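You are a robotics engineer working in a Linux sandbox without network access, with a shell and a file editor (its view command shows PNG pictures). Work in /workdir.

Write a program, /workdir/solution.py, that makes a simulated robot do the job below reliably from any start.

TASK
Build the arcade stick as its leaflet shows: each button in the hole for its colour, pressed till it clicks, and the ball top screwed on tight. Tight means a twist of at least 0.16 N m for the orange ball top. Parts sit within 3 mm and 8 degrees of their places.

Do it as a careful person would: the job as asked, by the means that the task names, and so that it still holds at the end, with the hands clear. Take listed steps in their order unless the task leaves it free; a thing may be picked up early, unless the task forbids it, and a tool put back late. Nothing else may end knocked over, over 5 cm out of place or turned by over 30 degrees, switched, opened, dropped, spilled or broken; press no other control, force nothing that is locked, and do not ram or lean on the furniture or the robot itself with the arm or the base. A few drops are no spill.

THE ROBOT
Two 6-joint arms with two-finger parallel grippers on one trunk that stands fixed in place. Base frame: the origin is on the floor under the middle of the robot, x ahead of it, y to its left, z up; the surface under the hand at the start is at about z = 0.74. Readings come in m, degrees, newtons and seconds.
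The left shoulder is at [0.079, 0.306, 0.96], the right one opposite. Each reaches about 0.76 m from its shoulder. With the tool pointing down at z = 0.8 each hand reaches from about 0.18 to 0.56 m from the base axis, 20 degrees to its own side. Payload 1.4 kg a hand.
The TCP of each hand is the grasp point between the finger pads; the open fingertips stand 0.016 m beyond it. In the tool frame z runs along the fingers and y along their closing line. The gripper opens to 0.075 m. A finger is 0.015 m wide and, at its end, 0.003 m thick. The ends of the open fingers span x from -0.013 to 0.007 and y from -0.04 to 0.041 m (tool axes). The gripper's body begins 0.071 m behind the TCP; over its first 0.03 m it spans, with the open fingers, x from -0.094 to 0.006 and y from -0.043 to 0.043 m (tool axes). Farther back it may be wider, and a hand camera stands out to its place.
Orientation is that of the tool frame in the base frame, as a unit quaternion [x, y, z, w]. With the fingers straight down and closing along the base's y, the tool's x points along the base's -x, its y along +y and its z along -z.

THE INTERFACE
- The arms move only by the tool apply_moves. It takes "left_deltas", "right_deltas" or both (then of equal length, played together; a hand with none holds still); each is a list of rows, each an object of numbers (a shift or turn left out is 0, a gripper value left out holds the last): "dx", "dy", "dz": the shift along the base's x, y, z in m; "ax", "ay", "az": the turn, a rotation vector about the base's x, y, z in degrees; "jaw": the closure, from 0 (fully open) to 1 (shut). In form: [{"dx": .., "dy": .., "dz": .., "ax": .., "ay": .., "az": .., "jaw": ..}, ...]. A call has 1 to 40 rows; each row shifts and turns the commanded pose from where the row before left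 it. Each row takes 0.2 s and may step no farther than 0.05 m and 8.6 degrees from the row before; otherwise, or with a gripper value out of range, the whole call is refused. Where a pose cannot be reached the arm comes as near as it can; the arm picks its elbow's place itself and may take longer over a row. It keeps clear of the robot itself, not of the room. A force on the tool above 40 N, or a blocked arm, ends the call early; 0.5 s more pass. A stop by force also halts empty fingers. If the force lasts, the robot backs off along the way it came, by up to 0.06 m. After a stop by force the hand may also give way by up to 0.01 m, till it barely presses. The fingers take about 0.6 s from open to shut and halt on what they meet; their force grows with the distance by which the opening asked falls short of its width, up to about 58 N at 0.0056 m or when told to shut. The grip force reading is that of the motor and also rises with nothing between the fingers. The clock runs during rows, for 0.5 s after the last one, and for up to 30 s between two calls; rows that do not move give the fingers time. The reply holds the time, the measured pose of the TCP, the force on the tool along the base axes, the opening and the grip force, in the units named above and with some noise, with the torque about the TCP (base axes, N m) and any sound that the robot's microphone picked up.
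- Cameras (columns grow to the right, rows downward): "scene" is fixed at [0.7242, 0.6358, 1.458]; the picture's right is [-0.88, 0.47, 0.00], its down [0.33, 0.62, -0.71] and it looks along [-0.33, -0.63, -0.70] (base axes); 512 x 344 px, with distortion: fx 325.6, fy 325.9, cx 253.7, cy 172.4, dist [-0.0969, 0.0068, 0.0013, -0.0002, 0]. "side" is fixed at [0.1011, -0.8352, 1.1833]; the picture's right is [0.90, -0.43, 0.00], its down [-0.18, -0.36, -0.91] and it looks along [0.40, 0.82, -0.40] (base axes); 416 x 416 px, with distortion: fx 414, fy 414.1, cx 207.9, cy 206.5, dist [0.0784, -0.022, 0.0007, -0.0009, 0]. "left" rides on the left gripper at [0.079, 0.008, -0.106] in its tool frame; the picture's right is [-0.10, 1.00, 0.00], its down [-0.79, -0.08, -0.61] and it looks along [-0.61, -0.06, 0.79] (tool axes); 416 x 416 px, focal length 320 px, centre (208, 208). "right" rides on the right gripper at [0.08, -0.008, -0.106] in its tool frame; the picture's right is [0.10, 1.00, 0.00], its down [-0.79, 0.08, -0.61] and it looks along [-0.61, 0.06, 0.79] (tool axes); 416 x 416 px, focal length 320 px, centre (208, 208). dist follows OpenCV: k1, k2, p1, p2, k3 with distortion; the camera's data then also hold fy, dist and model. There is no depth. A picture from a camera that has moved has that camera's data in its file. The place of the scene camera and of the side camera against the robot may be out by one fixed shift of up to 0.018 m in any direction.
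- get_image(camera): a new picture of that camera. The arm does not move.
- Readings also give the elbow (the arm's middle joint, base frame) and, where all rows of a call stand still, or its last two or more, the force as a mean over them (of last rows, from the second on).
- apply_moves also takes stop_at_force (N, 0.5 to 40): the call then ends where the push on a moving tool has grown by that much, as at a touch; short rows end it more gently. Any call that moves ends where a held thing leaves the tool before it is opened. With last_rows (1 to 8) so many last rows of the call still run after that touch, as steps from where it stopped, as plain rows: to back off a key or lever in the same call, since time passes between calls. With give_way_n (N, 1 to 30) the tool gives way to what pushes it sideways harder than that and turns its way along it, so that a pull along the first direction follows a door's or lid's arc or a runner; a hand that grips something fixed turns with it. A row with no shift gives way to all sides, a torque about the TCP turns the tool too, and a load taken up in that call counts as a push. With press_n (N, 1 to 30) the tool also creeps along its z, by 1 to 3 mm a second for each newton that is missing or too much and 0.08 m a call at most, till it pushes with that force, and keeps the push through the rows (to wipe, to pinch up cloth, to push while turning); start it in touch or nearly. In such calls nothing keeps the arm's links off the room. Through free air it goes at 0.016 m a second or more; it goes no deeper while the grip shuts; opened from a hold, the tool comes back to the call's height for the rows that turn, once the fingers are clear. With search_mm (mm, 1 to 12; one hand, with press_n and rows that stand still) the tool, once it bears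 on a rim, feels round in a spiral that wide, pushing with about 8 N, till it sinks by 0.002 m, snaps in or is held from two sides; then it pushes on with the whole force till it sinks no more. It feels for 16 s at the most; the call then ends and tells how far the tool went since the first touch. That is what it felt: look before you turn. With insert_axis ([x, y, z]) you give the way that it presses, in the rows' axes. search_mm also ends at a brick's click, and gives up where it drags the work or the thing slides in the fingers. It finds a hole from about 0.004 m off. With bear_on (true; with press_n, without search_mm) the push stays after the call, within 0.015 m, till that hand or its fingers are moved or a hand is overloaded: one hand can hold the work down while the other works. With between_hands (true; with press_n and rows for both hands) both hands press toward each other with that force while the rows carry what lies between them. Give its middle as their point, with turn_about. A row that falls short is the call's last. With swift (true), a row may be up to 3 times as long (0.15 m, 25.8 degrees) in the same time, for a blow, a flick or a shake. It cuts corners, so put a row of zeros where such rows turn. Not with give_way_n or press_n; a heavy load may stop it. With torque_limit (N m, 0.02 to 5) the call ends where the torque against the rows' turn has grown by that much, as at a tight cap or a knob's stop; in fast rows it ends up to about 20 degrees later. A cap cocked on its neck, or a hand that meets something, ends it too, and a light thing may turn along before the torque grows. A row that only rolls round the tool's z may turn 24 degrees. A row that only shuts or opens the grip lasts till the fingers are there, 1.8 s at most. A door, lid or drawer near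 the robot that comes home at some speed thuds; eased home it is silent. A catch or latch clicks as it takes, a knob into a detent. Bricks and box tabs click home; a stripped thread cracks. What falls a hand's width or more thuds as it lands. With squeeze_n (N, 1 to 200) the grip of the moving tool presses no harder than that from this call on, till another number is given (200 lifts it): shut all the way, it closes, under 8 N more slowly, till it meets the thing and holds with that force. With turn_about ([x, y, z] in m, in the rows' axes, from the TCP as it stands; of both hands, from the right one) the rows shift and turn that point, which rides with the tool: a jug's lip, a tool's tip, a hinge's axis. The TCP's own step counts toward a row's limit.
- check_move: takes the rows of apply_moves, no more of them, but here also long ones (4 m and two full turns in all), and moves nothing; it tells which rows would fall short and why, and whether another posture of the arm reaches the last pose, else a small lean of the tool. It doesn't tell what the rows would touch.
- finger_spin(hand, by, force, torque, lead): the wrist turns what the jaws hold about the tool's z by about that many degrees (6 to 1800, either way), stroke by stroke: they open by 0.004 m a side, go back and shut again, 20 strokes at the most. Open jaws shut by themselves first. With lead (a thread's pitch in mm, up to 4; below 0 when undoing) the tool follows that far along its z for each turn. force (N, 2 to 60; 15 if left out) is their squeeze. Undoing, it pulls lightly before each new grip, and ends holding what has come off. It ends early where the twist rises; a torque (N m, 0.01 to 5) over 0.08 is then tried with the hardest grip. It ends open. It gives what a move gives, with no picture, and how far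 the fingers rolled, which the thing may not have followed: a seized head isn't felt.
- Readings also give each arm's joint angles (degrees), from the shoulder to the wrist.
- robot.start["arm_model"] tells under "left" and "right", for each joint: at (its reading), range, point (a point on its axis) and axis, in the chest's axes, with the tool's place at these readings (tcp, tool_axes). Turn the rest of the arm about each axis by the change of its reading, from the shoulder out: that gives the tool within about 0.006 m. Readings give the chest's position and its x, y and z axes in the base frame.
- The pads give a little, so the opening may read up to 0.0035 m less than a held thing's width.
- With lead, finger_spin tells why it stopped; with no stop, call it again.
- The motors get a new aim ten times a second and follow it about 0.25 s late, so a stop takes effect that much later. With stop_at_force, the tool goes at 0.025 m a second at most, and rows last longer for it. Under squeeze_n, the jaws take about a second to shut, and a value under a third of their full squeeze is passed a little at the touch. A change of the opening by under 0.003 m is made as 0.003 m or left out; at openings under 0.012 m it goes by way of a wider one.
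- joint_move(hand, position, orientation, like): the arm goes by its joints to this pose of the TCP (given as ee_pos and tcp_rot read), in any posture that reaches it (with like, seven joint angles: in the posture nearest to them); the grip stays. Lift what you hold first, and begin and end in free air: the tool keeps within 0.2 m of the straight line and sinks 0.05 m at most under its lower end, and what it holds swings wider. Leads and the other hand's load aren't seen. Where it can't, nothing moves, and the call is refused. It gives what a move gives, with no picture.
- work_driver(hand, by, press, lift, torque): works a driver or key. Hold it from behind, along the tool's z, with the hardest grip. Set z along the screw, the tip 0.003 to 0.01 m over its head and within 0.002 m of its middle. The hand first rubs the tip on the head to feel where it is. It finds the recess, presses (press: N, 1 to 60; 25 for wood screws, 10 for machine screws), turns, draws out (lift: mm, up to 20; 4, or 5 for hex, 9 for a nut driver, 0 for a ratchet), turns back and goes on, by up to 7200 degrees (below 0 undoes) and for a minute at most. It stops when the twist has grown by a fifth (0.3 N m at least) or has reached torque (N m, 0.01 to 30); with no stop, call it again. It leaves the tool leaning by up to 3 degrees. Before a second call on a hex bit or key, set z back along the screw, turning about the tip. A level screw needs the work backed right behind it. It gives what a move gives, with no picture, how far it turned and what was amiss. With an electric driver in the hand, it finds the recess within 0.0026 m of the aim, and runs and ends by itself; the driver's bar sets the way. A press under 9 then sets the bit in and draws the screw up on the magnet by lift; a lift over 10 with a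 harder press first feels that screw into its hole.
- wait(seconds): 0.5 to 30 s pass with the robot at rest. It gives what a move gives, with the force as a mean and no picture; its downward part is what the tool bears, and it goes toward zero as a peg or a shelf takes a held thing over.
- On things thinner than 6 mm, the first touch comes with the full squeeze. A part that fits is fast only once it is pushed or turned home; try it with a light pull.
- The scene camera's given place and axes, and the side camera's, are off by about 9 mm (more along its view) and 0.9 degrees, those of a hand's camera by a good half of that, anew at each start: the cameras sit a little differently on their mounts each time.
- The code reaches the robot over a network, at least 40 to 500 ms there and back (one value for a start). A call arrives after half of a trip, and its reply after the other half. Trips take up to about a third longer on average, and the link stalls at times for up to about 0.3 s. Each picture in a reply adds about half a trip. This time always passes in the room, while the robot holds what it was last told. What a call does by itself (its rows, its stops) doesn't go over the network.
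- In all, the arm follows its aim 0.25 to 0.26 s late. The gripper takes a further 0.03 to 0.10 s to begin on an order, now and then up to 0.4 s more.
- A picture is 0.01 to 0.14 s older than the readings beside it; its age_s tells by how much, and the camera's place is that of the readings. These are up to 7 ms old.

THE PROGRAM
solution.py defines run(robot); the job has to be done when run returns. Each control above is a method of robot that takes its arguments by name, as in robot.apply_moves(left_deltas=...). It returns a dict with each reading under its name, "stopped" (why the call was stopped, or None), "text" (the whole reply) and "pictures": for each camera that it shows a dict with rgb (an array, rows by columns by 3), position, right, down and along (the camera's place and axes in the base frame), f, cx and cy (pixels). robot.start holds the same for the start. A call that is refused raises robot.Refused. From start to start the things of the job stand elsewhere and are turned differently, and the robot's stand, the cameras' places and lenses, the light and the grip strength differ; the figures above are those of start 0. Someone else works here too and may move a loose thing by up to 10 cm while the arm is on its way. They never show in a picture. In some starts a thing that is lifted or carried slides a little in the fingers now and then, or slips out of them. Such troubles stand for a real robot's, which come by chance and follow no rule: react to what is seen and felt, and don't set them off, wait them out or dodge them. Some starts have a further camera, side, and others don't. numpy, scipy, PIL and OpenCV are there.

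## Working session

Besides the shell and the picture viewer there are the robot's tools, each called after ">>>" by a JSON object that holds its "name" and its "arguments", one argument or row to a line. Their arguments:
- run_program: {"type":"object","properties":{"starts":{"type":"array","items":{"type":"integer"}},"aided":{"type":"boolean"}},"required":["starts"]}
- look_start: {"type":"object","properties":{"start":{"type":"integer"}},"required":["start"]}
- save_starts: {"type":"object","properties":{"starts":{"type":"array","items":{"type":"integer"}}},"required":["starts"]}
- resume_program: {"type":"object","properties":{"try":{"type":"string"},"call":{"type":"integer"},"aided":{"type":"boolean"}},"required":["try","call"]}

Start 0 reads:
clock: 0.0
left_ee_pos: [0.3017, 0.397, 0.9771]
left_tcp_rot: [-0.001, 1.0, 0.006, 0.0]
left_wrist_force: [-0.8, 0.5, -0.7]
left_ft_torque: [-0.01, -0.02, -0.05]
left_gripper_width: 0.0751
left_grip_force: 0.1
left_joint angles: [-18.4, 6.2, 0.0, 98.7, 74.9, 90.7, -18.3]
left_elbow: [0.1059, 0.315, 1.2219]
right_ee_pos: [0.2894, -0.2679, 1.0096]
right_tcp_rot: [0.001, 1.0, 0.002, -0.002]
right_wrist_force: [0.3, 0.0, -0.9]
right_ft_torque: [0.01, -0.02, 0.01]
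right_gripper_width: 0.0751
right_grip_force: 0.0
right_joint angles: [6.5, 1.0, 0.0, 96.9, 82.2, 89.8, 6.6]
right_elbow: [0.0839, -0.2971, 1.2239]
chest position: [-0.0001, 0.0, 0.9599]
chest axes: [[1.0, 0.0, 0.0], [0.0, 1.0, 0.0], [0.0, 0.0, 1.0]]
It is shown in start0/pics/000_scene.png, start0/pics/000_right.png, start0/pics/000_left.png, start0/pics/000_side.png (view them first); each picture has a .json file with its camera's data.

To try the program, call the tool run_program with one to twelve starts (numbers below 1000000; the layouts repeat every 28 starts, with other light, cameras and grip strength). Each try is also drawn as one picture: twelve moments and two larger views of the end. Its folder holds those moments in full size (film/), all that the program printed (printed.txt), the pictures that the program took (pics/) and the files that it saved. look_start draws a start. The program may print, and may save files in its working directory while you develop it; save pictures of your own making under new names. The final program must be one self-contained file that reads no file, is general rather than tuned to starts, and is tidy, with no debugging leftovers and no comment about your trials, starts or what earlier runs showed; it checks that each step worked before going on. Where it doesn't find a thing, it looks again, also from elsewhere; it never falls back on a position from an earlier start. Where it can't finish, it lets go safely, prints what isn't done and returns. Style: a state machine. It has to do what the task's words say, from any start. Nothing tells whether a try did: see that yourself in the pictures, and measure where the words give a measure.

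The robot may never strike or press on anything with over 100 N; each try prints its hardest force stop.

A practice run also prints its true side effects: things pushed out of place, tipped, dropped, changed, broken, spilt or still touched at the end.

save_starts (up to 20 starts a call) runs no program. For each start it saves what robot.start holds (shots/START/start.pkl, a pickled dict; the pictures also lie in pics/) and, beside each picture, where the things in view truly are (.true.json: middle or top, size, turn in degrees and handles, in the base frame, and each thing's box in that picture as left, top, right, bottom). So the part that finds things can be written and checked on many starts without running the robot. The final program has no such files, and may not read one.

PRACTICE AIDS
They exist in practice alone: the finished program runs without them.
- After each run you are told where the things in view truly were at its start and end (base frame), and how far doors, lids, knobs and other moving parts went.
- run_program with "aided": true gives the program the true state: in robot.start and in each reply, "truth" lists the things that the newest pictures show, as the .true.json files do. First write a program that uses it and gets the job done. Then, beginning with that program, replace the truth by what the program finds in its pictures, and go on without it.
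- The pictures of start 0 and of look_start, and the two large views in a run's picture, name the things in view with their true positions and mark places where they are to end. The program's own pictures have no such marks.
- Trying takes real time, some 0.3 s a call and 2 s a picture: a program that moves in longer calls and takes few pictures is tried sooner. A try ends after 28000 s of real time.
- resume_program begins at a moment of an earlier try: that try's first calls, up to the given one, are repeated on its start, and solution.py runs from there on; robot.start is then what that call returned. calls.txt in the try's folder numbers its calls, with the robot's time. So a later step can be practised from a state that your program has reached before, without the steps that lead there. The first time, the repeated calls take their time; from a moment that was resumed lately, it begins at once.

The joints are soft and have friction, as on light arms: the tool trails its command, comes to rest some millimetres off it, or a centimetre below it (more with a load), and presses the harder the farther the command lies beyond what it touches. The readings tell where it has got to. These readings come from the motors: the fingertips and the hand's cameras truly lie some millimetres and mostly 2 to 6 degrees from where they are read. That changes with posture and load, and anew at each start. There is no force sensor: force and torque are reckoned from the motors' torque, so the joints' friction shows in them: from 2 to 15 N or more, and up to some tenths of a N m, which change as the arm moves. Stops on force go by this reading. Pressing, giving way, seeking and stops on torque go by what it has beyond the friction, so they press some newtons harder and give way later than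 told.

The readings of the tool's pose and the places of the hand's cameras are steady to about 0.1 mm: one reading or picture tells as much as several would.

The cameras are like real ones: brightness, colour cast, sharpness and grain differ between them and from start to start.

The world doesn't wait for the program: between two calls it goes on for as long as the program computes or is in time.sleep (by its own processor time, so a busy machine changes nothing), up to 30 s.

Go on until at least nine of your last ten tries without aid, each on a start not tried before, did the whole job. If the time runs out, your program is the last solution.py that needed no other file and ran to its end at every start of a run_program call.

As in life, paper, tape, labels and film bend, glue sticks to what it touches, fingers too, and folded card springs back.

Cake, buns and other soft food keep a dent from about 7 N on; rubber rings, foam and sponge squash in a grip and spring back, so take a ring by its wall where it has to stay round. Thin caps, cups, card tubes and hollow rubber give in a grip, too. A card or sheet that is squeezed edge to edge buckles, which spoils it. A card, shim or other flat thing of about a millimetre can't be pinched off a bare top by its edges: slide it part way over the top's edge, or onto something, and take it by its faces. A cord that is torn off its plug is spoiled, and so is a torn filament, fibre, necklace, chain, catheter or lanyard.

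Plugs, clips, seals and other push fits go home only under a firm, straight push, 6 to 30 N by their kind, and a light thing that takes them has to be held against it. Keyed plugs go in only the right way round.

```bash
cd /workdir; ls -laR . | head -60; cat start0/pics/*.json; nproc; free -g; python3 -c "import numpy, scipy, cv2, PIL; print(numpy.__version__, scipy.__version__, cv2.__version__, PIL.__version__)"; python3 --version
```

```text
.:
total 16
drwxr-xr-x  4 agent agent 4096 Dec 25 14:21 .
drwxr-xr-x 22 root  root  4096 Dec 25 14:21 ..
drwxr-xr-x  2 agent agent 4096 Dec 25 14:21 pics
drwxr-xr-x  3 agent agent 4096 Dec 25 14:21 start0

./pics:
total 8
drwxr-xr-x 2 agent agent 4096 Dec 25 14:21 .
drwxr-xr-x 4 agent agent 4096 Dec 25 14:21 ..

./start0:
total 12
drwxr-xr-x 3 agent agent 4096 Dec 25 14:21 .
drwxr-xr-x 4 agent agent 4096 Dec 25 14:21 ..
drwxr-xr-x 2 agent agent 4096 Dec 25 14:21 pics

./start0/pics:
total 1060
drwxr-xr-x 2 agent agent   4096 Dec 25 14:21 .
drwxr-xr-x 3 agent agent   4096 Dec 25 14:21 ..
-rw-r--r-- 1 agent agent    194 Jan  1  1970 000_left.json
-rw-r--r-- 1 agent agent 242533 Jan  1  1970 000_left.png
-rw-r--r-- 1 agent agent    198 Jan  1  1970 000_right.json
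-rw-r--r-- 1 agent agent 261848 Jan  1  1970 000_right.png
-rw-r--r-- 1 agent agent    276 Jan  1  1970 000_scene.json
-rw-r--r-- 1 agent agent 277716 Jan  1  1970 000_scene.png
-rw-r--r-- 1 agent agent    275 Jan  1  1970 000_side.json
-rw-r--r-- 1 agent agent 273527 Jan  1  1970 000_side.png
{"position": [0.2219, 0.4036, 1.0829], "right": [0.096, 0.9953, 0.011], "down": [0.7877, -0.0826, 0.6105], "along": [0.6085, -0.05, -0.792], "f": 320.2, "cx": 208.0, "cy": 208.0, "age_s": 0.043}{"position": [0.211, -0.2765, 1.1156], "right": [-0.0954, 0.9954, 0.0028], "down": [0.7894, 0.0739, 0.6093], "along": [0.6064, 0.0603, -0.7929], "f": 320.2, "cx": 208.0, "cy": 208.0, "age_s": 0.041}{"position": [0.7242, 0.6358, 1.458], "right": [-0.8843, 0.4669, 0.0], "down": [0.3268, 0.6189, -0.7142], "along": [-0.3335, -0.6316, -0.6999], "f": 325.6, "cx": 253.7, "cy": 172.4, "fy": 325.9, "dist": [-0.0969, 0.0068, 0.0013, -0.0002, 0], "model": "radial", "age_s": 0.048}{"position": [0.1011, -0.8352, 1.1833], "right": [0.901, -0.4339, 0.0], "down": [-0.1752, -0.3638, -0.9148], "along": [0.397, 0.8242, -0.4038], "f": 414.0, "cx": 207.9, "cy": 206.5, "fy": 414.1, "dist": [0.0784, -0.022, 0.0007, -0.0009, 0], "model": "radial", "age_s": 0.049}2
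               total        used        free      shared  buff/cache   available
Mem:               3           0           3           0           0           3
Swap:              0           0           0
2.3.5 1.16.1 4.12.0 12.3.0
Python 3.13.15
```

View /workdir/start0/pics/000_scene.png

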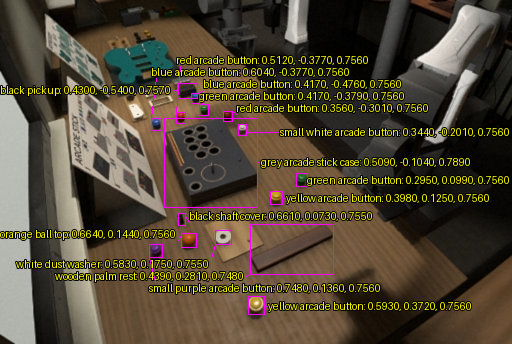

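View /workdir/start0/pics/000_right.png

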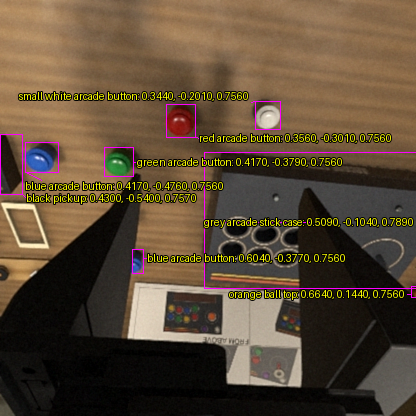

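View /workdir/start0/pics/000_left.png

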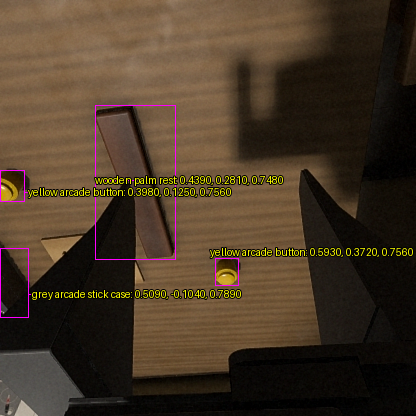

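View /workdir/start0/pics/000_side.png

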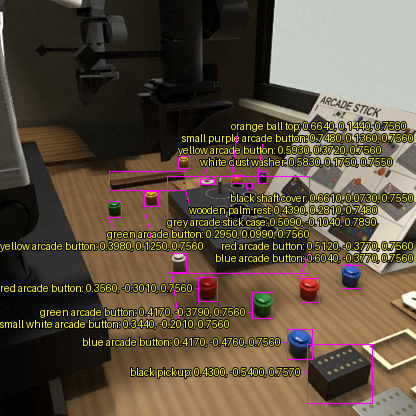

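>>> {"name": "save_starts", "arguments": {
  "starts": [0,1,2,3,4,5,6,7,8,9,10,11,12,13,14,15,16,17,18,19]
}}

```text
shots/0: start.pkl, pics/000_scene.true.json, pics/000_right.true.json, pics/000_left.true.json, pics/000_side.true.json
shots/1: start.pkl, pics/000_scene.true.json, pics/000_right.true.json, pics/000_left.true.json, pics/000_side.true.json
shots/2: start.pkl, pics/000_scene.true.json, pics/000_right.true.json, pics/000_left.true.json, pics/000_side.true.json
shots/3: start.pkl, pics/000_scene.true.json, pics/000_right.true.json, pics/000_left.true.json, pics/000_side.true.json
shots/4: start.pkl, pics/000_scene.true.json, pics/000_right.true.json, pics/000_left.true.json, pics/000_side.true.json
shots/5: start.pkl, pics/000_scene.true.json, pics/000_right.true.json, pics/000_left.true.json, pics/000_side.true.json
shots/6: start.pkl, pics/000_scene.true.json, pics/000_right.true.json, pics/000_left.true.json, pics/000_side.true.json
shots/7: start.pkl, pics/000_scene.true.json, pics/000_right.true.json, pics/000_left.true.json, pics/000_side.true.json
shots/8: start.pkl, pics/000_scene.true.json, pics/000_right.true.json, pics/000_left.true.json, pics/000_side.true.json
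shots/9: start.pkl, pics/000_scene.true.json, pics/000_right.true.json, pics/000_left.true.json, pics/000_side.true.json
shots/10: start.pkl, pics/000_scene.true.json, pics/000_right.true.json, pics/000_left.true.json, pics/000_side.true.json
shots/11: start.pkl, pics/000_scene.true.json, pics/000_right.true.json, pics/000_left.true.json, pics/000_side.true.json
shots/12: start.pkl, pics/000_scene.true.json, pics/000_right.true.json, pics/000_left.true.json, pics/000_side.true.json
shots/13: start.pkl, pics/000_scene.true.json, pics/000_right.true.json, pics/000_left.true.json, pics/000_side.true.json
shots/14: start.pkl, pics/000_scene.true.json, pics/000_right.true.json, pics/000_left.true.json, pics/000_side.true.json
shots/15: start.pkl, pics/000_scene.true.json, pics/000_right.true.json, pics/000_left.true.json, pics/000_side.true.json
shots/16: start.pkl, pics/000_scene.true.json, pics/000_right.true.json, pics/000_left.true.json, pics/000_side.true.json
shots/17: start.pkl, pics/000_scene.true.json, pics/000_right.true.json, pics/000_left.true.json, pics/000_side.true.json
shots/18: start.pkl, pics/000_scene.true.json, pics/000_right.true.json, pics/000_left.true.json, pics/000_side.true.json
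shots/19: start.pkl, pics/000_scene.true.json, pics/000_right.true.json, pics/000_left.true.json, pics/000_side.true.json
```

>>> {"name": "save_starts", "arguments": {
  "starts": [20,21,22,23,24,25,26,27,28,29,30,31,32,33,34,35,36,37,38,39]
}}

```text
shots/20: start.pkl, pics/000_scene.true.json, pics/000_right.true.json, pics/000_left.true.json, pics/000_side.true.json
shots/21: start.pkl, pics/000_scene.true.json, pics/000_right.true.json, pics/000_left.true.json, pics/000_side.true.json
shots/22: start.pkl, pics/000_scene.true.json, pics/000_right.true.json, pics/000_left.true.json, pics/000_side.true.json
shots/23: start.pkl, pics/000_scene.true.json, pics/000_right.true.json, pics/000_left.true.json, pics/000_side.true.json
shots/24: start.pkl, pics/000_scene.true.json, pics/000_right.true.json, pics/000_left.true.json, pics/000_side.true.json
shots/25: start.pkl, pics/000_scene.true.json, pics/000_right.true.json, pics/000_left.true.json, pics/000_side.true.json
shots/26: start.pkl, pics/000_scene.true.json, pics/000_right.true.json, pics/000_left.true.json, pics/000_side.true.json
shots/27: start.pkl, pics/000_scene.true.json, pics/000_right.true.json, pics/000_left.true.json, pics/000_side.true.json
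shots/28: start.pkl, pics/000_scene.true.json, pics/000_right.true.json, pics/000_left.true.json, pics/000_side.true.json
shots/29: start.pkl, pics/000_scene.true.json, pics/000_right.true.json, pics/000_left.true.json, pics/000_side.true.json
shots/30: start.pkl, pics/000_scene.true.json, pics/000_right.true.json, pics/000_left.true.json, pics/000_side.true.json
shots/31: start.pkl, pics/000_scene.true.json, pics/000_right.true.json, pics/000_left.true.json, pics/000_side.true.json
shots/32: start.pkl, pics/000_scene.true.json, pics/000_right.true.json, pics/000_left.true.json, pics/000_side.true.json
shots/33: start.pkl, pics/000_scene.true.json, pics/000_right.true.json, pics/000_left.true.json, pics/000_side.true.json
shots/34: start.pkl, pics/000_scene.true.json, pics/000_right.true.json, pics/000_left.true.json, pics/000_side.true.json
shots/35: start.pkl, pics/000_scene.true.json, pics/000_right.true.json, pics/000_left.true.json, pics/000_side.true.json
shots/36: start.pkl, pics/000_scene.true.json, pics/000_right.true.json, pics/000_left.true.json, pics/000_side.true.json
shots/37: start.pkl, pics/000_scene.true.json, pics/000_right.true.json, pics/000_left.true.json, pics/000_side.true.json
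shots/38: start.pkl, pics/000_scene.true.json, pics/000_right.true.json, pics/000_left.true.json, pics/000_side.true.json
shots/39: start.pkl, pics/000_scene.true.json, pics/000_right.true.json, pics/000_left.true.json, pics/000_side.true.json
```

```bash
cd /workdir; ls -la shots/0 shots/0/pics shots/1/pics pics; cat shots/0/pics/000_scene.true.json; python3 -c "
import pickle
d=pickle.load(open('shots/0/start.pkl','rb'))
for k,v in d.items():
    if k=='pictures':
        for c,p in v.items(): print(c,{a:(b if a!='rgb' else b.shape) for a,b in p.items()})
    else: print(k,':',v)
"
```

```text
pics:
total 8
drwxr-xr-x 2 agent agent 4096 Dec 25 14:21 .
drwxr-xr-x 5 agent agent 4096 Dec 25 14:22 ..

shots/0:
total 2056
drwxr-xr-x  3 agent agent    4096 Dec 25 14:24 .
drwxr-xr-x 42 agent agent    4096 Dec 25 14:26 ..
drwxr-xr-x  2 agent agent    4096 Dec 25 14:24 pics
-rw-r--r--  1 agent agent 2091167 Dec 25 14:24 start.pkl

shots/0/pics:
total 1064
drwxr-xr-x 2 agent agent   4096 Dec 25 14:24 .
drwxr-xr-x 3 agent agent   4096 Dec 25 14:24 ..
-rw-r--r-- 1 agent agent    194 Jan  1  1970 000_left.json
-rw-r--r-- 1 agent agent 254083 Jan  1  1970 000_left.png
-rw-r--r-- 1 agent agent   2545 Jan  1  1970 000_left.true.json
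-rw-r--r-- 1 agent agent    198 Jan  1  1970 000_right.json
-rw-r--r-- 1 agent agent 262719 Jan  1  1970 000_right.png
-rw-r--r-- 1 agent agent   2663 Jan  1  1970 000_right.true.json
-rw-r--r-- 1 agent agent    276 Jan  1  1970 000_scene.json
-rw-r--r-- 1 agent agent 258277 Jan  1  1970 000_scene.png
-rw-r--r-- 1 agent agent   2897 Jan  1  1970 000_scene.true.json
-rw-r--r-- 1 agent agent    275 Jan  1  1970 000_side.json
-rw-r--r-- 1 agent agent 261222 Jan  1  1970 000_side.png
-rw-r--r-- 1 agent agent   2900 Jan  1  1970 000_side.true.json

shots/1/pics:
total 976
drwxr-xr-x 2 agent agent   4096 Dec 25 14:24 .
drwxr-xr-x 3 agent agent   4096 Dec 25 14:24 ..
-rw-r--r-- 1 agent agent    199 Jan  1  1970 000_left.json
-rw-r--r-- 1 agent agent 181521 Jan  1  1970 000_left.png
-rw-r--r-- 1 agent agent   2594 Jan  1  1970 000_left.true.json
-rw-r--r-- 1 agent agent    199 Jan  1  1970 000_right.json
-rw-r--r-- 1 agent agent 220329 Jan  1  1970 000_right.png
-rw-r--r-- 1 agent agent   2663 Jan  1  1970 000_right.true.json
-rw-r--r-- 1 agent agent    276 Jan  1  1970 000_scene.json
-rw-r--r-- 1 agent agent 260463 Jan  1  1970 000_scene.png
-rw-r--r-- 1 agent agent   2894 Jan  1  1970 000_scene.true.json
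-rw-r--r-- 1 agent agent    276 Jan  1  1970 000_side.json
-rw-r--r-- 1 agent agent 289426 Jan  1  1970 000_side.png
-rw-r--r-- 1 agent agent   2838 Jan  1  1970 000_side.true.json
{"time_s": 0.0, "things": [{"name": "grey arcade stick case", "centre": [0.509, -0.104, 0.789], "size": [0.3, 0.2, 0.098], "yaw": -93.0, "tilt": 0, "foot_top_z": [0.74, 0.838], "box": [164, 118, 257, 207]}, {"name": "black shaft cover", "centre": [0.661, 0.073, 0.755], "size": [0.014, 0.014, 0.031], "yaw": -107.0, "tilt": 0, "foot_top_z": [0.74, 0.771], "box": [178, 213, 185, 225]}, {"name": "white dust washer", "centre": [0.583, 0.175, 0.755], "size": [0.042, 0.042, 0.002], "yaw": -90.0, "tilt": 0, "foot_top_z": [0.754, 0.756], "box": [215, 230, 231, 244]}, {"name": "wooden palm rest", "centre": [0.439, 0.281, 0.748], "size": [0.22, 0.04, 0.017], "yaw": -1.0, "tilt": 0, "foot_top_z": [0.74, 0.757], "box": [250, 224, 333, 274]}, {"name": "red arcade button", "centre": [0.356, -0.301, 0.756], "size": [0.034, 0.034, 0.033], "yaw": 46.0, "tilt": 0, "foot_top_z": [0.74, 0.773], "box": [223, 111, 232, 121]}, {"name": "yellow arcade button", "centre": [0.593, 0.372, 0.756], "size": [0.034, 0.034, 0.033], "yaw": -7.0, "tilt": 0, "foot_top_z": [0.74, 0.773], "box": [248, 296, 264, 314]}, {"name": "green arcade button", "centre": [0.417, -0.379, 0.756], "size": [0.034, 0.034, 0.033], "yaw": -136.0, "tilt": 0, "foot_top_z": [0.74, 0.773], "box": [199, 104, 208, 115]}, {"name": "blue arcade button", "centre": [0.417, -0.476, 0.756], "size": [0.034, 0.034, 0.033], "yaw": 83.0, "tilt": 0, "foot_top_z": [0.74, 0.773], "box": [191, 93, 199, 103]}, {"name": "green arcade button", "centre": [0.295, 0.099, 0.756], "size": [0.034, 0.034, 0.033], "yaw": -25.0, "tilt": 0, "foot_top_z": [0.74, 0.773], "box": [296,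 173, 307, 186]}, {"name": "blue arcade button", "centre": [0.604, -0.377, 0.756], "size": [0.034, 0.034, 0.033], "yaw": -157.0, "tilt": 0, "foot_top_z": [0.74, 0.773], "box": [151, 118, 161, 130]}, {"name": "red arcade button", "centre": [0.512, -0.377, 0.756], "size": [0.034, 0.034, 0.033], "yaw": -20.0, "tilt": 0, "foot_top_z": [0.74, 0.773], "box": [176, 112, 185, 123]}, {"name": "yellow arcade button", "centre": [0.398, 0.125, 0.756], "size": [0.034, 0.034, 0.033], "yaw": -175.0, "tilt": 0, "foot_top_z": [0.74, 0.773], "box": [270, 191, 282, 204]}, {"name": "small white arcade button", "centre": [0.344, -0.201, 0.756], "size": [0.028, 0.028, 0.033], "yaw": 179.0, "tilt": 0, "foot_top_z": [0.74, 0.773], "box": [238, 124, 246, 135]}, {"name": "small purple arcade button", "centre": [0.748, 0.136, 0.756], "size": [0.028, 0.028, 0.033], "yaw": -99.0, "tilt": 0, "foot_top_z": [0.74, 0.773], "box": [149, 244, 162, 257]}, {"name": "orange ball top", "centre": [0.664, 0.144, 0.756], "size": [0.034, 0.034, 0.033], "yaw": -2.0, "tilt": 0, "foot_top_z": [0.74, 0.773], "box": [181, 233, 196, 247]}, {"name": "black pickup", "centre": [0.43, -0.54, 0.757], "size": [0.038, 0.07, 0.034], "yaw": -90.0, "tilt": 0, "foot_top_z": [0.74, 0.774], "box": [177, 83, 197, 98]}]}stopped : None
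text : clock: 0.0
left_ee_pos: [0.3017, 0.397, 0.9771]
left_tcp_rot: [-0.001, 1.0, 0.006, 0.0]
left_wrist_force: [-0.8, 0.5, -0.7]
left_ft_torque: [-0.01, -0.02, -0.05]
left_gripper_width: 0.0751
left_grip_force: 0.1
left_joint angles: [-18.4, 6.2, 0.0, 98.7, 74.9, 90.7, -18.3]
left_elbow: [0.1059, 0.315, 1.2219]
right_ee_pos: [0.2894, -0.2679, 1.0096]
right_tcp_rot: [0.001, 1.0, 0.002, -0.002]
right_wrist_force: [0.3, 0.0, -0.9]
right_ft_torque: [0.01, -0.02, 0.01]
right_gripper_width: 0.0751
right_grip_force: 0.0
right_joint angles: [6.5, 1.0, 0.0, 96.9, 82.2, 89.8, 6.6]
right_elbow: [0.0839, -0.2971, 1.2239]
chest position: [-0.0001, 0.0, 0.9599]
chest axes: [[1.0, 0.0, 0.0], [0.0, 1.0, 0.0], [0.0, 0.0, 1.0]]
clock : 0.0
left_ee_pos : [0.3017, 0.397, 0.9771]
left_tcp_rot : [-0.001, 1.0, 0.006, 0.0]
left_wrist_force : [-0.8, 0.5, -0.7]
left_ft_torque : [-0.01, -0.02, -0.05]
left_gripper_width : 0.0751
left_grip_force : 0.1
left_joint angles : [-18.4, 6.2, 0.0, 98.7, 74.9, 90.7, -18.3]
left_elbow : [0.1059, 0.315, 1.2219]
right_ee_pos : [0.2894, -0.2679, 1.0096]
right_tcp_rot : [0.001, 1.0, 0.002, -0.002]
right_wrist_force : [0.3, 0.0, -0.9]
right_ft_torque : [0.01, -0.02, 0.01]
right_gripper_width : 0.0751
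right_grip_force : 0.0
right_joint angles : [6.5, 1.0, 0.0, 96.9, 82.2, 89.8, 6.6]
right_elbow : [0.0839, -0.2971, 1.2239]
chest position : [-0.0001, 0.0, 0.9599]
chest axes : [[1.0, 0.0, 0.0], [0.0, 1.0, 0.0], [0.0, 0.0, 1.0]]
scene {'position': array([0.7242, 0.6358, 1.458 ]), 'right': array([-0.8843,  0.4669,  0.    ]), 'down': array([ 0.3268,  0.6189, -0.7142]), 'along': array([-0.3335, -0.6316, -0.6999]), 'f': 325.6, 'cx': 253.7, 'cy': 172.4, 'fy': 325.9, 'dist': array([-0.0969,  0.0068,  0.0013, -0.0002,  0.    ]), 'model': 'radial', 'age_s': 0.048, 'rgb': (344, 512, 3)}
right {'position': array([ 0.211 , -0.2765,  1.1156]), 'right': array([-0.0954,  0.9954,  0.0028]), 'down': array([0.7894, 0.0739, 0.6093]), 'along': array([ 0.6064,  0.0603, -0.7929]), 'f': 320.2, 'cx': 208.0, 'cy': 208.0, 'age_s': 0.041, 'rgb': (416, 416, 3)}
left {'position': array([0.2219, 0.4036, 1.0829]), 'right': array([0.096 , 0.9953, 0.011 ]), 'down': array([ 0.7877, -0.0826,  0.6105]), 'along': array([ 0.6085, -0.05  , -0.792 ]), 'f': 320.2, 'cx': 208.0, 'cy': 208.0, 'age_s': 0.043, 'rgb': (416, 416, 3)}
side {'position': array([ 0.1011, -0.8352,  1.1833]), 'right': array([ 0.901 , -0.4339,  0.    ]), 'down': array([-0.1752, -0.3638, -0.9148]), 'along': array([ 0.397 ,  0.8242, -0.4038]), 'f': 414.0, 'cx': 207.9, 'cy': 206.5, 'fy': 414.1, 'dist': array([ 0.0784, -0.022 ,  0.0007, -0.0009,  0.    ]), 'model': 'radial', 'age_s': 0.049, 'rgb': (416, 416, 3)}
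arm_model : {'left': {'at': [-18.39, 6.22, 0.0, 98.68, 74.87, 90.65, -18.3], 'range': [[-148.0, 173.0], [-88.0, 118.0], [0.0, 0.0], [2.0, 175.0], [-88.0, 88.0], [2.0, 178.0], [-118.0, 118.0]], 'point': [[0.06, 0.3, -0.0409], [0.079, 0.3063, 0.0], [0.079, 0.3063, 0.0], [0.1061, 0.3153, 0.2624], [0.3455, 0.3949, 0.2574], [0.3832, 0.4074, 0.1835], [0.3457, 0.3954, 0.1481]], 'axis': [[0.0, 0.0, -1.0], [-0.3154, 0.949, 0.0], [0.0, 0.0, 0.0], [-0.3154, 0.949, 0.0], [-0.3154, 0.949, 0.0], [0.949, 0.3154, 0.0038], [-0.0001, -0.012, 0.9999]], 'slides': [False, False, False, False, False, False, False], 'tcp': [0.3017, 0.3969, 0.0171], 'tool_axes': [[-1.0, -0.0015, -0.0001], [-0.0015, 0.9999, 0.012], [0.0001, 0.012, -0.9999]]}, 'right': {'at': [6.52, 1.0, 0.0, 96.9, 82.24, 89.76, 6.62], 'range': [[-148.0, 173.0], [-88.0, 118.0], [0.0, 0.0], [2.0, 175.0], [-88.0, 88.0], [2.0, 178.0], [-118.0, 118.0]], 'point': [[0.06, -0.3, -0.0409], [0.0799, -0.2977, 0.0], [0.0799, -0.2977, 0.0], [0.0844, -0.2972, 0.264], [0.3337, -0.2687, 0.2898], [0.3728, -0.2643, 0.2157], [0.3335, -0.2686, 0.1805]], 'axis': [[0.0, 0.0, 1.0], [-0.1135, 0.9935, 0.0], [0.0, 0.0, 0.0], [-0.1135, 0.9935, 0.0], [-0.1135, 0.9935, 0.0], [-0.9935, -0.1135, 0.0023], [-0.0027, 0.0039, -1.0]], 'slides': [False, False, False, False, False, False, False], 'tcp': [0.2891, -0.268, 0.0496], 'tool_axes': [[-1.0, 0.0019, 0.0027], [0.0019, 1.0, 0.0039], [-0.0027, 0.0039, -1.0]]}}
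```

```bash
cd /workdir; mkdir -p v; cat > tools.py <<'E'
import pickle, json, numpy as np, cv2
from PIL import Image
def load(s): return pickle.load(open(f'shots/{s}/start.pkl','rb'))
def truth(s,c='scene'): return json.load(open(f'shots/{s}/pics/000_{c}.true.json'))['things']
def up(im,k,interp=cv2.INTER_CUBIC): return cv2.resize(im,None,fx=k,fy=k,interpolation=interp)
def save(n,im): Image.fromarray(np.clip(im,0,255).astype(np.uint8)).save(n)
def grid(ims,c):
    h=max(i.shape[0] for i in ims); w=max(i.shape[1] for i in ims)
    r=(len(ims)+c-1)//c
    G=np.zeros((r*h,c*w,3),np.uint8)
    for k,i in enumerate(ims):
        if i.ndim==2: i=np.dstack([i]*3)
        G[k//c*h:k//c*h+i.shape[0],k%c*w:k%c*w+i.shape[1]]=np.clip(i,0,255)
    return G
E
python3 -c "
from tools import *
d=load(0)
save('v/a.png',up(d['pictures']['scene']['rgb'],3))
save('v/b.png',grid([up(d['pictures'][c]['rgb'],2) for c in ['side','right']],2))
for s in range(40):
    d=load(s); t=truth(s)
    print(s,list(d['pictures']), len(t), [ (x['centre'],x['size'],x['yaw']) for x in t if 'case' in x['name']],[x['name'] for x in t if 'button' not in x['name']])
"
```

```text
0 ['scene', 'right', 'left', 'side'] 16 [([0.509, -0.104, 0.789], [0.3, 0.2, 0.098], -93.0)] ['grey arcade stick case', 'black shaft cover', 'white dust washer', 'wooden palm rest', 'orange ball top', 'black pickup']
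1 ['scene', 'right', 'left', 'side'] 16 [([0.45, -0.03, 0.789], [0.3, 0.2, 0.098], -4.0)] ['grey arcade stick case', 'black shaft cover', 'white dust washer', 'wooden palm rest', 'orange ball top', 'black pickup']
2 ['scene', 'right', 'left', 'side'] 16 [([0.465, 0.02, 0.789], [0.3, 0.2, 0.098], -90.0)] ['grey arcade stick case', 'black shaft cover', 'white dust washer', 'wooden palm rest', 'orange ball top', 'lever parts board']
3 ['scene', 'right', 'left', 'side'] 16 [([0.465, -0.111, 0.789], [0.3, 0.2, 0.098], -87.0)] ['grey arcade stick case', 'black shaft cover', 'white dust washer', 'wooden palm rest', 'orange ball top', 'black pickup']
4 ['scene', 'right', 'left', 'side'] 16 [([0.368, -0.118, 0.789], [0.3, 0.2, 0.098], 33.0)] ['grey arcade stick case', 'black shaft cover', 'white dust washer', 'wooden palm rest', 'orange ball top', 'black pickup']
5 ['scene', 'right', 'left', 'side'] 16 [([0.465, -0.13, 0.789], [0.3, 0.2, 0.098], -90.0)] ['grey arcade stick case', 'black shaft cover', 'white dust washer', 'wooden palm rest', 'orange ball top', 'black pickup']
6 ['scene', 'right', 'left', 'side'] 16 [([0.454, -0.122, 0.789], [0.3, 0.2, 0.098], -91.0)] ['grey arcade stick case', 'black shaft cover', 'white dust washer', 'wooden palm rest', 'orange ball top', 'black pickup']
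7 ['scene', 'right', 'left', 'side'] 16 [([0.465, -0.03, 0.789], [0.3, 0.2, 0.098], -90.0)] ['grey arcade stick case', 'black shaft cover', 'white dust washer', 'wooden palm rest', 'orange ball top', 'black pickup']
8 ['scene', 'right', 'left', 'side'] 16 [([0.465, -0.08, 0.789], [0.3, 0.2, 0.098], -90.0)] ['grey arcade stick case', 'black shaft cover', 'white dust washer', 'wooden palm rest', 'orange ball top', 'black pickup']
9 ['scene', 'right', 'left', 'side'] 16 [([0.515, -0.08, 0.789], [0.3, 0.2, 0.098], -90.0)] ['grey arcade stick case', 'black shaft cover', 'white dust washer', 'wooden palm rest', 'orange ball top', 'lever parts board']
10 ['scene', 'right', 'left', 'side'] 16 [([0.37, -0.136, 0.789], [0.3, 0.2, 0.098], 3.0)] ['grey arcade stick case', 'black shaft cover', 'white dust washer', 'wooden palm rest', 'orange ball top', 'black pickup']
11 ['scene', 'right', 'left', 'side'] 16 [([0.482, -0.118, 0.789], [0.3, 0.2, 0.098], -175.0)] ['grey arcade stick case', 'black shaft cover', 'white dust washer', 'wooden palm rest', 'orange ball top', 'black pickup']
12 ['scene', 'right', 'left', 'side'] 16 [([0.38, 0.005, 0.789], [0.3, 0.2, 0.098], -89.0)] ['grey arcade stick case', 'black shaft cover', 'white dust washer', 'wooden palm rest', 'orange ball top', 'lever parts board']
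13 ['scene', 'right', 'left', 'side'] 15 [([0.472, -0.093, 0.789], [0.3, 0.2, 0.098], 4.0)] ['grey arcade stick case', 'black shaft cover', 'white dust washer', 'wooden palm rest', 'orange ball top']
14 ['scene', 'right', 'left', 'side'] 16 [([0.465, -0.13, 0.789], [0.3, 0.2, 0.098], -90.0)] ['grey arcade stick case', 'black shaft cover', 'white dust washer', 'wooden palm rest', 'orange ball top', 'black pickup']
15 ['scene', 'right', 'left', 'side'] 16 [([0.383, 0.25, 0.789], [0.3, 0.2, 0.098], 41.0)] ['grey arcade stick case', 'black shaft cover', 'white dust washer', 'wooden palm rest', 'orange ball top', 'lever parts board']
16 ['scene', 'right', 'left', 'side'] 16 [([0.504, 0.02, 0.789], [0.3, 0.2, 0.098], 36.0)] ['grey arcade stick case', 'black shaft cover', 'white dust washer', 'wooden palm rest', 'orange ball top', 'black pickup']
17 ['scene', 'right', 'left', 'side'] 16 [([0.44, -0.019, 0.789], [0.3, 0.2, 0.098], -90.0)] ['grey arcade stick case', 'black shaft cover', 'white dust washer', 'wooden palm rest', 'orange ball top', 'lever parts board']
18 ['scene', 'right', 'left', 'side'] 16 [([0.368, 0.06, 0.789], [0.3, 0.2, 0.098], 169.0)] ['grey arcade stick case', 'black shaft cover', 'white dust washer', 'wooden palm rest', 'orange ball top', 'lever parts board']
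19 ['scene', 'right', 'left', 'side'] 15 [([0.562, -0.046, 0.789], [0.3, 0.2, 0.098], -6.0)] ['grey arcade stick case', 'black shaft cover', 'white dust washer', 'wooden palm rest', 'orange ball top']
20 ['scene', 'right', 'left', 'side'] 16 [([0.416, -0.094, 0.789], [0.3, 0.2, 0.098], -178.0)] ['grey arcade stick case', 'black shaft cover', 'white dust washer', 'wooden palm rest', 'orange ball top', 'black pickup']
21 ['scene', 'right', 'left', 'side'] 16 [([0.365, 0.374, 0.789], [0.3, 0.2, 0.098], -41.0)] ['grey arcade stick case', 'black shaft cover', 'white dust washer', 'wooden palm rest', 'orange ball top', 'lever parts board']
22 ['scene', 'right', 'left', 'side'] 16 [([0.431, -0.095, 0.789], [0.3, 0.2, 0.098], 168.0)] ['grey arcade stick case', 'black shaft cover', 'white dust washer', 'wooden palm rest', 'orange ball top', 'black pickup']
23 ['scene', 'right', 'left', 'side'] 16 [([0.437, -0.033, 0.789], [0.3, 0.2, 0.098], -4.0)] ['grey arcade stick case', 'black shaft cover', 'white dust washer', 'wooden palm rest', 'orange ball top', 'black pickup']
24 ['scene', 'right', 'left', 'side'] 16 [([0.512, -0.124, 0.789], [0.3, 0.2, 0.098], -93.0)] ['grey arcade stick case', 'black shaft cover', 'white dust washer', 'wooden palm rest', 'orange ball top', 'black pickup']
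25 ['scene', 'right', 'left', 'side'] 15 [([0.501, -0.023, 0.789], [0.3, 0.2, 0.098], -92.0)] ['grey arcade stick case', 'black shaft cover', 'white dust washer', 'wooden palm rest', 'orange ball top']
26 ['scene', 'right', 'left', 'side'] 16 [([0.465, -0.13, 0.789], [0.3, 0.2, 0.098], -90.0)] ['grey arcade stick case', 'black shaft cover', 'white dust washer', 'wooden palm rest', 'orange ball top', 'lever parts board']
27 ['scene', 'right', 'left', 'side'] 16 [([0.529, -0.187, 0.789], [0.3, 0.2, 0.098], 86.0)] ['grey arcade stick case', 'black shaft cover', 'white dust washer', 'wooden palm rest', 'orange ball top', 'lever parts board']
28 ['scene', 'right', 'left', 'side'] 16 [([0.509, -0.104, 0.789], [0.3, 0.2, 0.098], -93.0)] ['grey arcade stick case', 'black shaft cover', 'white dust washer', 'wooden palm rest', 'orange ball top', 'black pickup']
29 ['scene', 'right', 'left', 'side'] 16 [([0.45, -0.03, 0.789], [0.3, 0.2, 0.098], -4.0)] ['grey arcade stick case', 'black shaft cover', 'white dust washer', 'wooden palm rest', 'orange ball top', 'silver pickup']
30 ['scene', 'right', 'left', 'side'] 16 [([0.465, 0.02, 0.789], [0.3, 0.2, 0.098], -90.0)] ['grey arcade stick case', 'black shaft cover', 'white dust washer', 'wooden palm rest', 'orange ball top', 'black pickup']
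31 ['scene', 'right', 'left', 'side'] 16 [([0.465, -0.111, 0.789], [0.3, 0.2, 0.098], -87.0)] ['grey arcade stick case', 'black shaft cover', 'white dust washer', 'wooden palm rest', 'orange ball top', 'black pickup']
32 ['scene', 'right', 'left', 'side'] 16 [([0.368, -0.118, 0.789], [0.3, 0.2, 0.098], 33.0)] ['grey arcade stick case', 'black shaft cover', 'white dust washer', 'wooden palm rest', 'orange ball top', 'black pickup']
33 ['scene', 'right', 'left', 'side'] 16 [([0.465, -0.13, 0.789], [0.3, 0.2, 0.098], -90.0)] ['grey arcade stick case', 'black shaft cover', 'white dust washer', 'wooden palm rest', 'orange ball top', 'black pickup']
34 ['scene', 'right', 'left', 'side'] 16 [([0.454, -0.122, 0.789], [0.3, 0.2, 0.098], -91.0)] ['grey arcade stick case', 'black shaft cover', 'white dust washer', 'wooden palm rest', 'orange ball top', 'lever parts board']
35 ['scene', 'right', 'left', 'side'] 16 [([0.465, -0.03, 0.789], [0.3, 0.2, 0.098], -90.0)] ['grey arcade stick case', 'black shaft cover', 'white dust washer', 'wooden palm rest', 'orange ball top', 'black pickup']
36 ['scene', 'right', 'left', 'side'] 16 [([0.465, -0.08, 0.789], [0.3, 0.2, 0.098], -90.0)] ['grey arcade stick case', 'black shaft cover', 'white dust washer', 'wooden palm rest', 'orange ball top', 'lever parts board']
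37 ['scene', 'right', 'left', 'side'] 16 [([0.515, -0.08, 0.789], [0.3, 0.2, 0.098], -90.0)] ['grey arcade stick case', 'black shaft cover', 'white dust washer', 'wooden palm rest', 'orange ball top', 'black pickup']
38 ['scene', 'right', 'left', 'side'] 16 [([0.37, -0.136, 0.789], [0.3, 0.2, 0.098], 3.0)] ['grey arcade stick case', 'black shaft cover', 'white dust washer', 'wooden palm rest', 'orange ball top', 'lever parts board']
39 ['scene', 'right', 'left', 'side'] 16 [([0.482, -0.118, 0.789], [0.3, 0.2, 0.098], -175.0)] ['grey arcade stick case', 'black shaft cover', 'white dust washer', 'wooden palm rest', 'orange ball top', 'black pickup']
```

View /workdir/v/a.png

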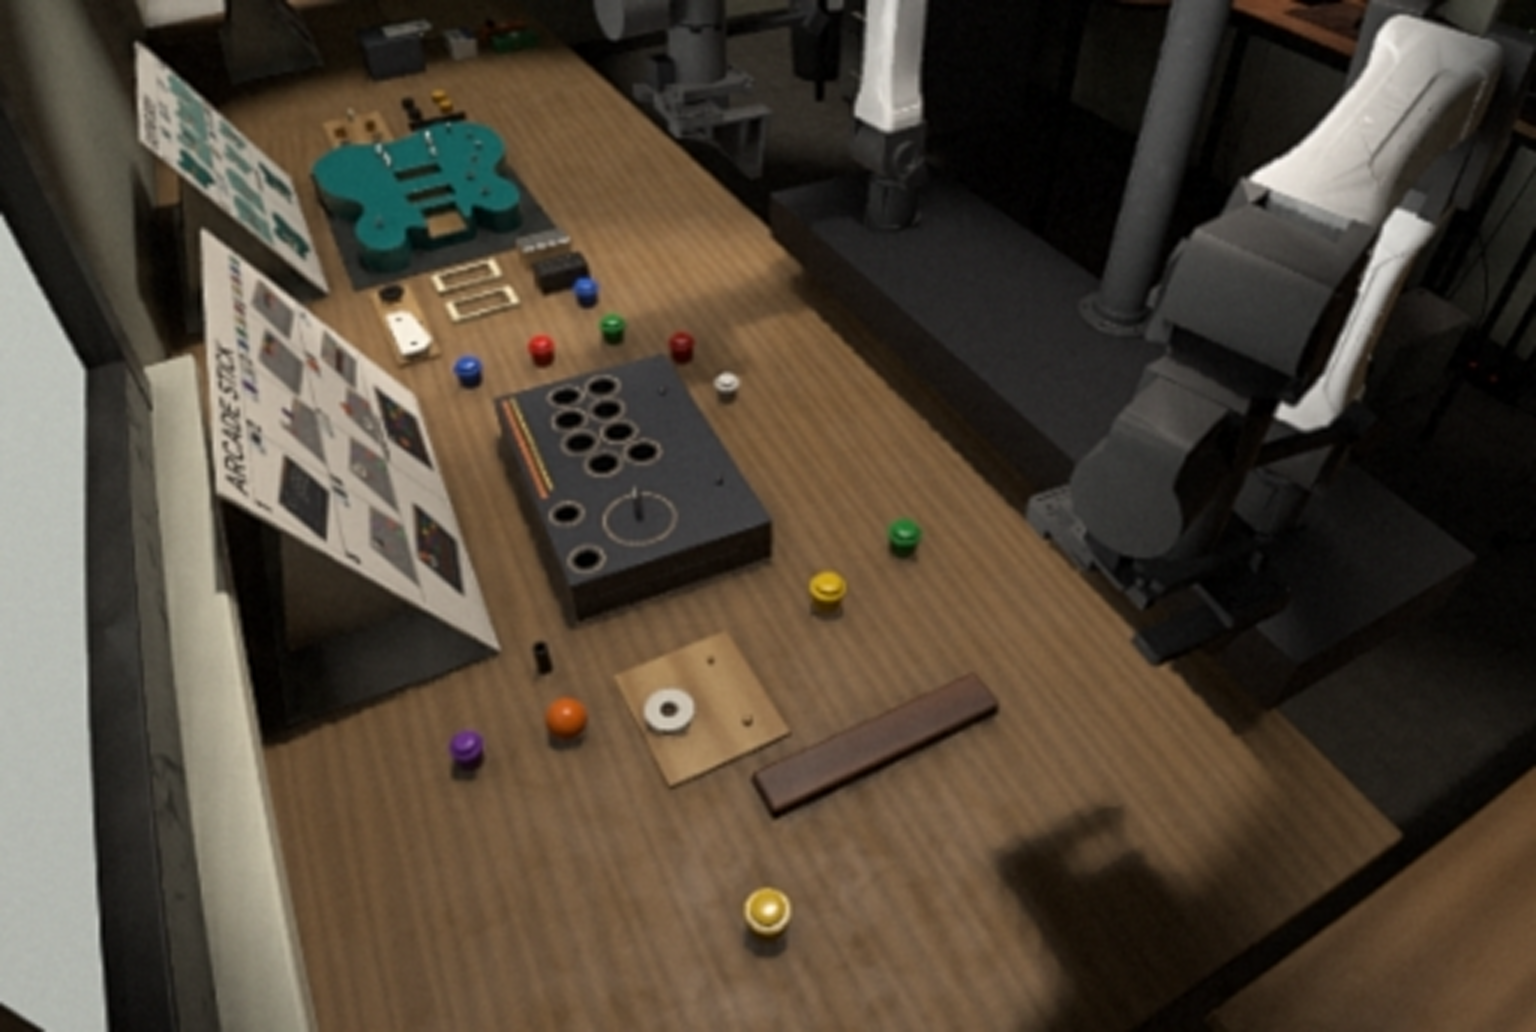

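View /workdir/v/b.png

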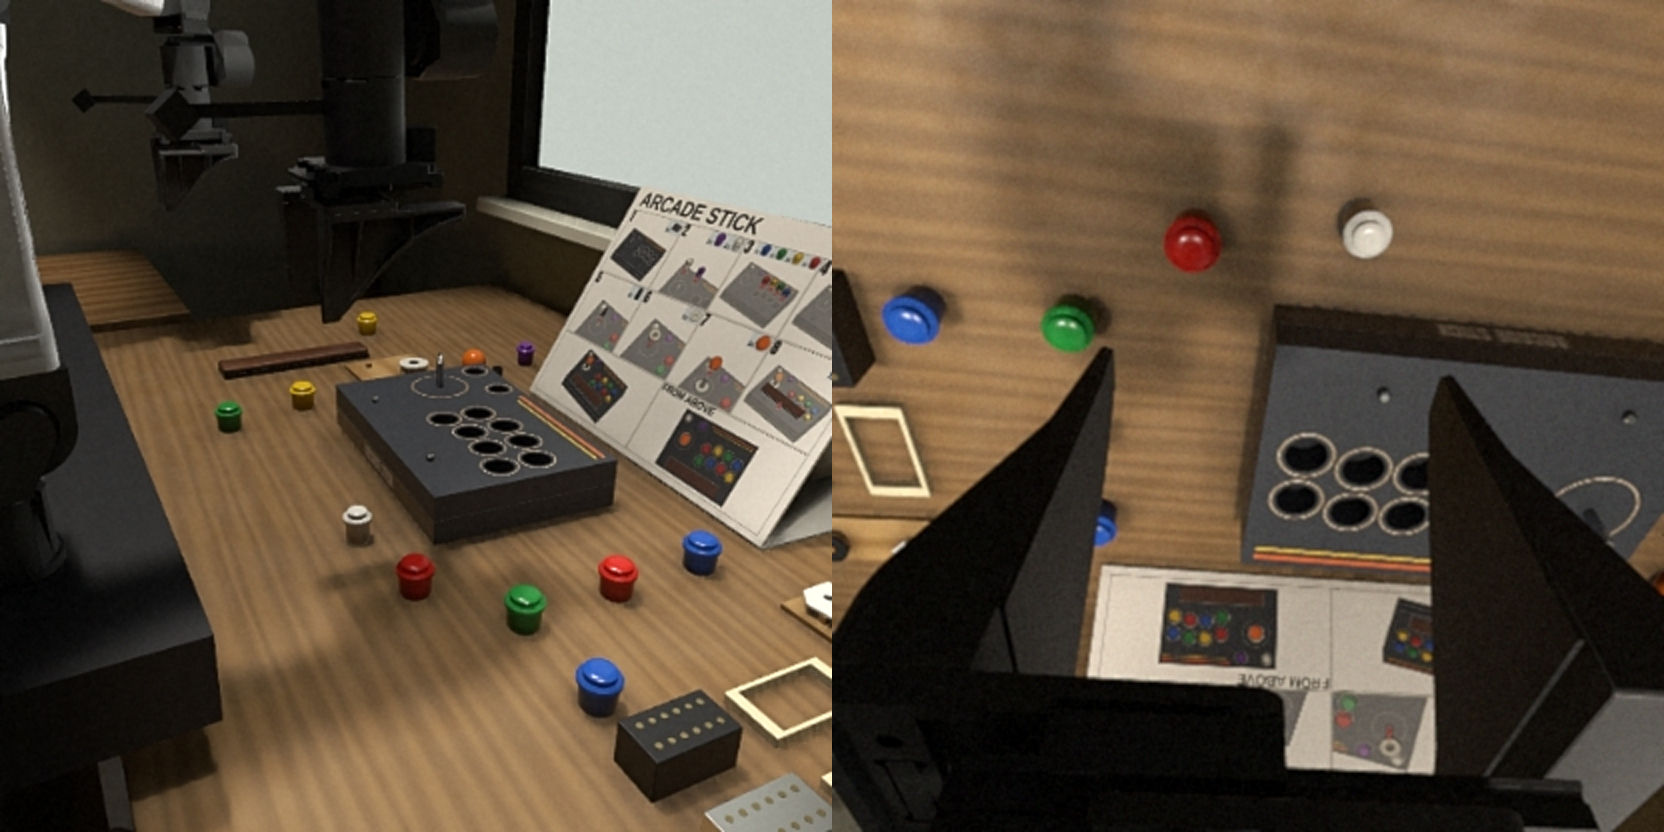

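```bash
cd /workdir; python3 -c "
from tools import *
for g in range(3):
    ims=[]
    for s in range(g*12,min(g*12+12,40)):
        im=load(s)['pictures']['scene']['rgb'].copy(); cv2.putText(im,str(s),(5,25),0,0.8,(255,255,0),2); ims.append(im)
    save(f'v/g{g}.png',grid(ims,3))
"
```

```text
(no output)
```

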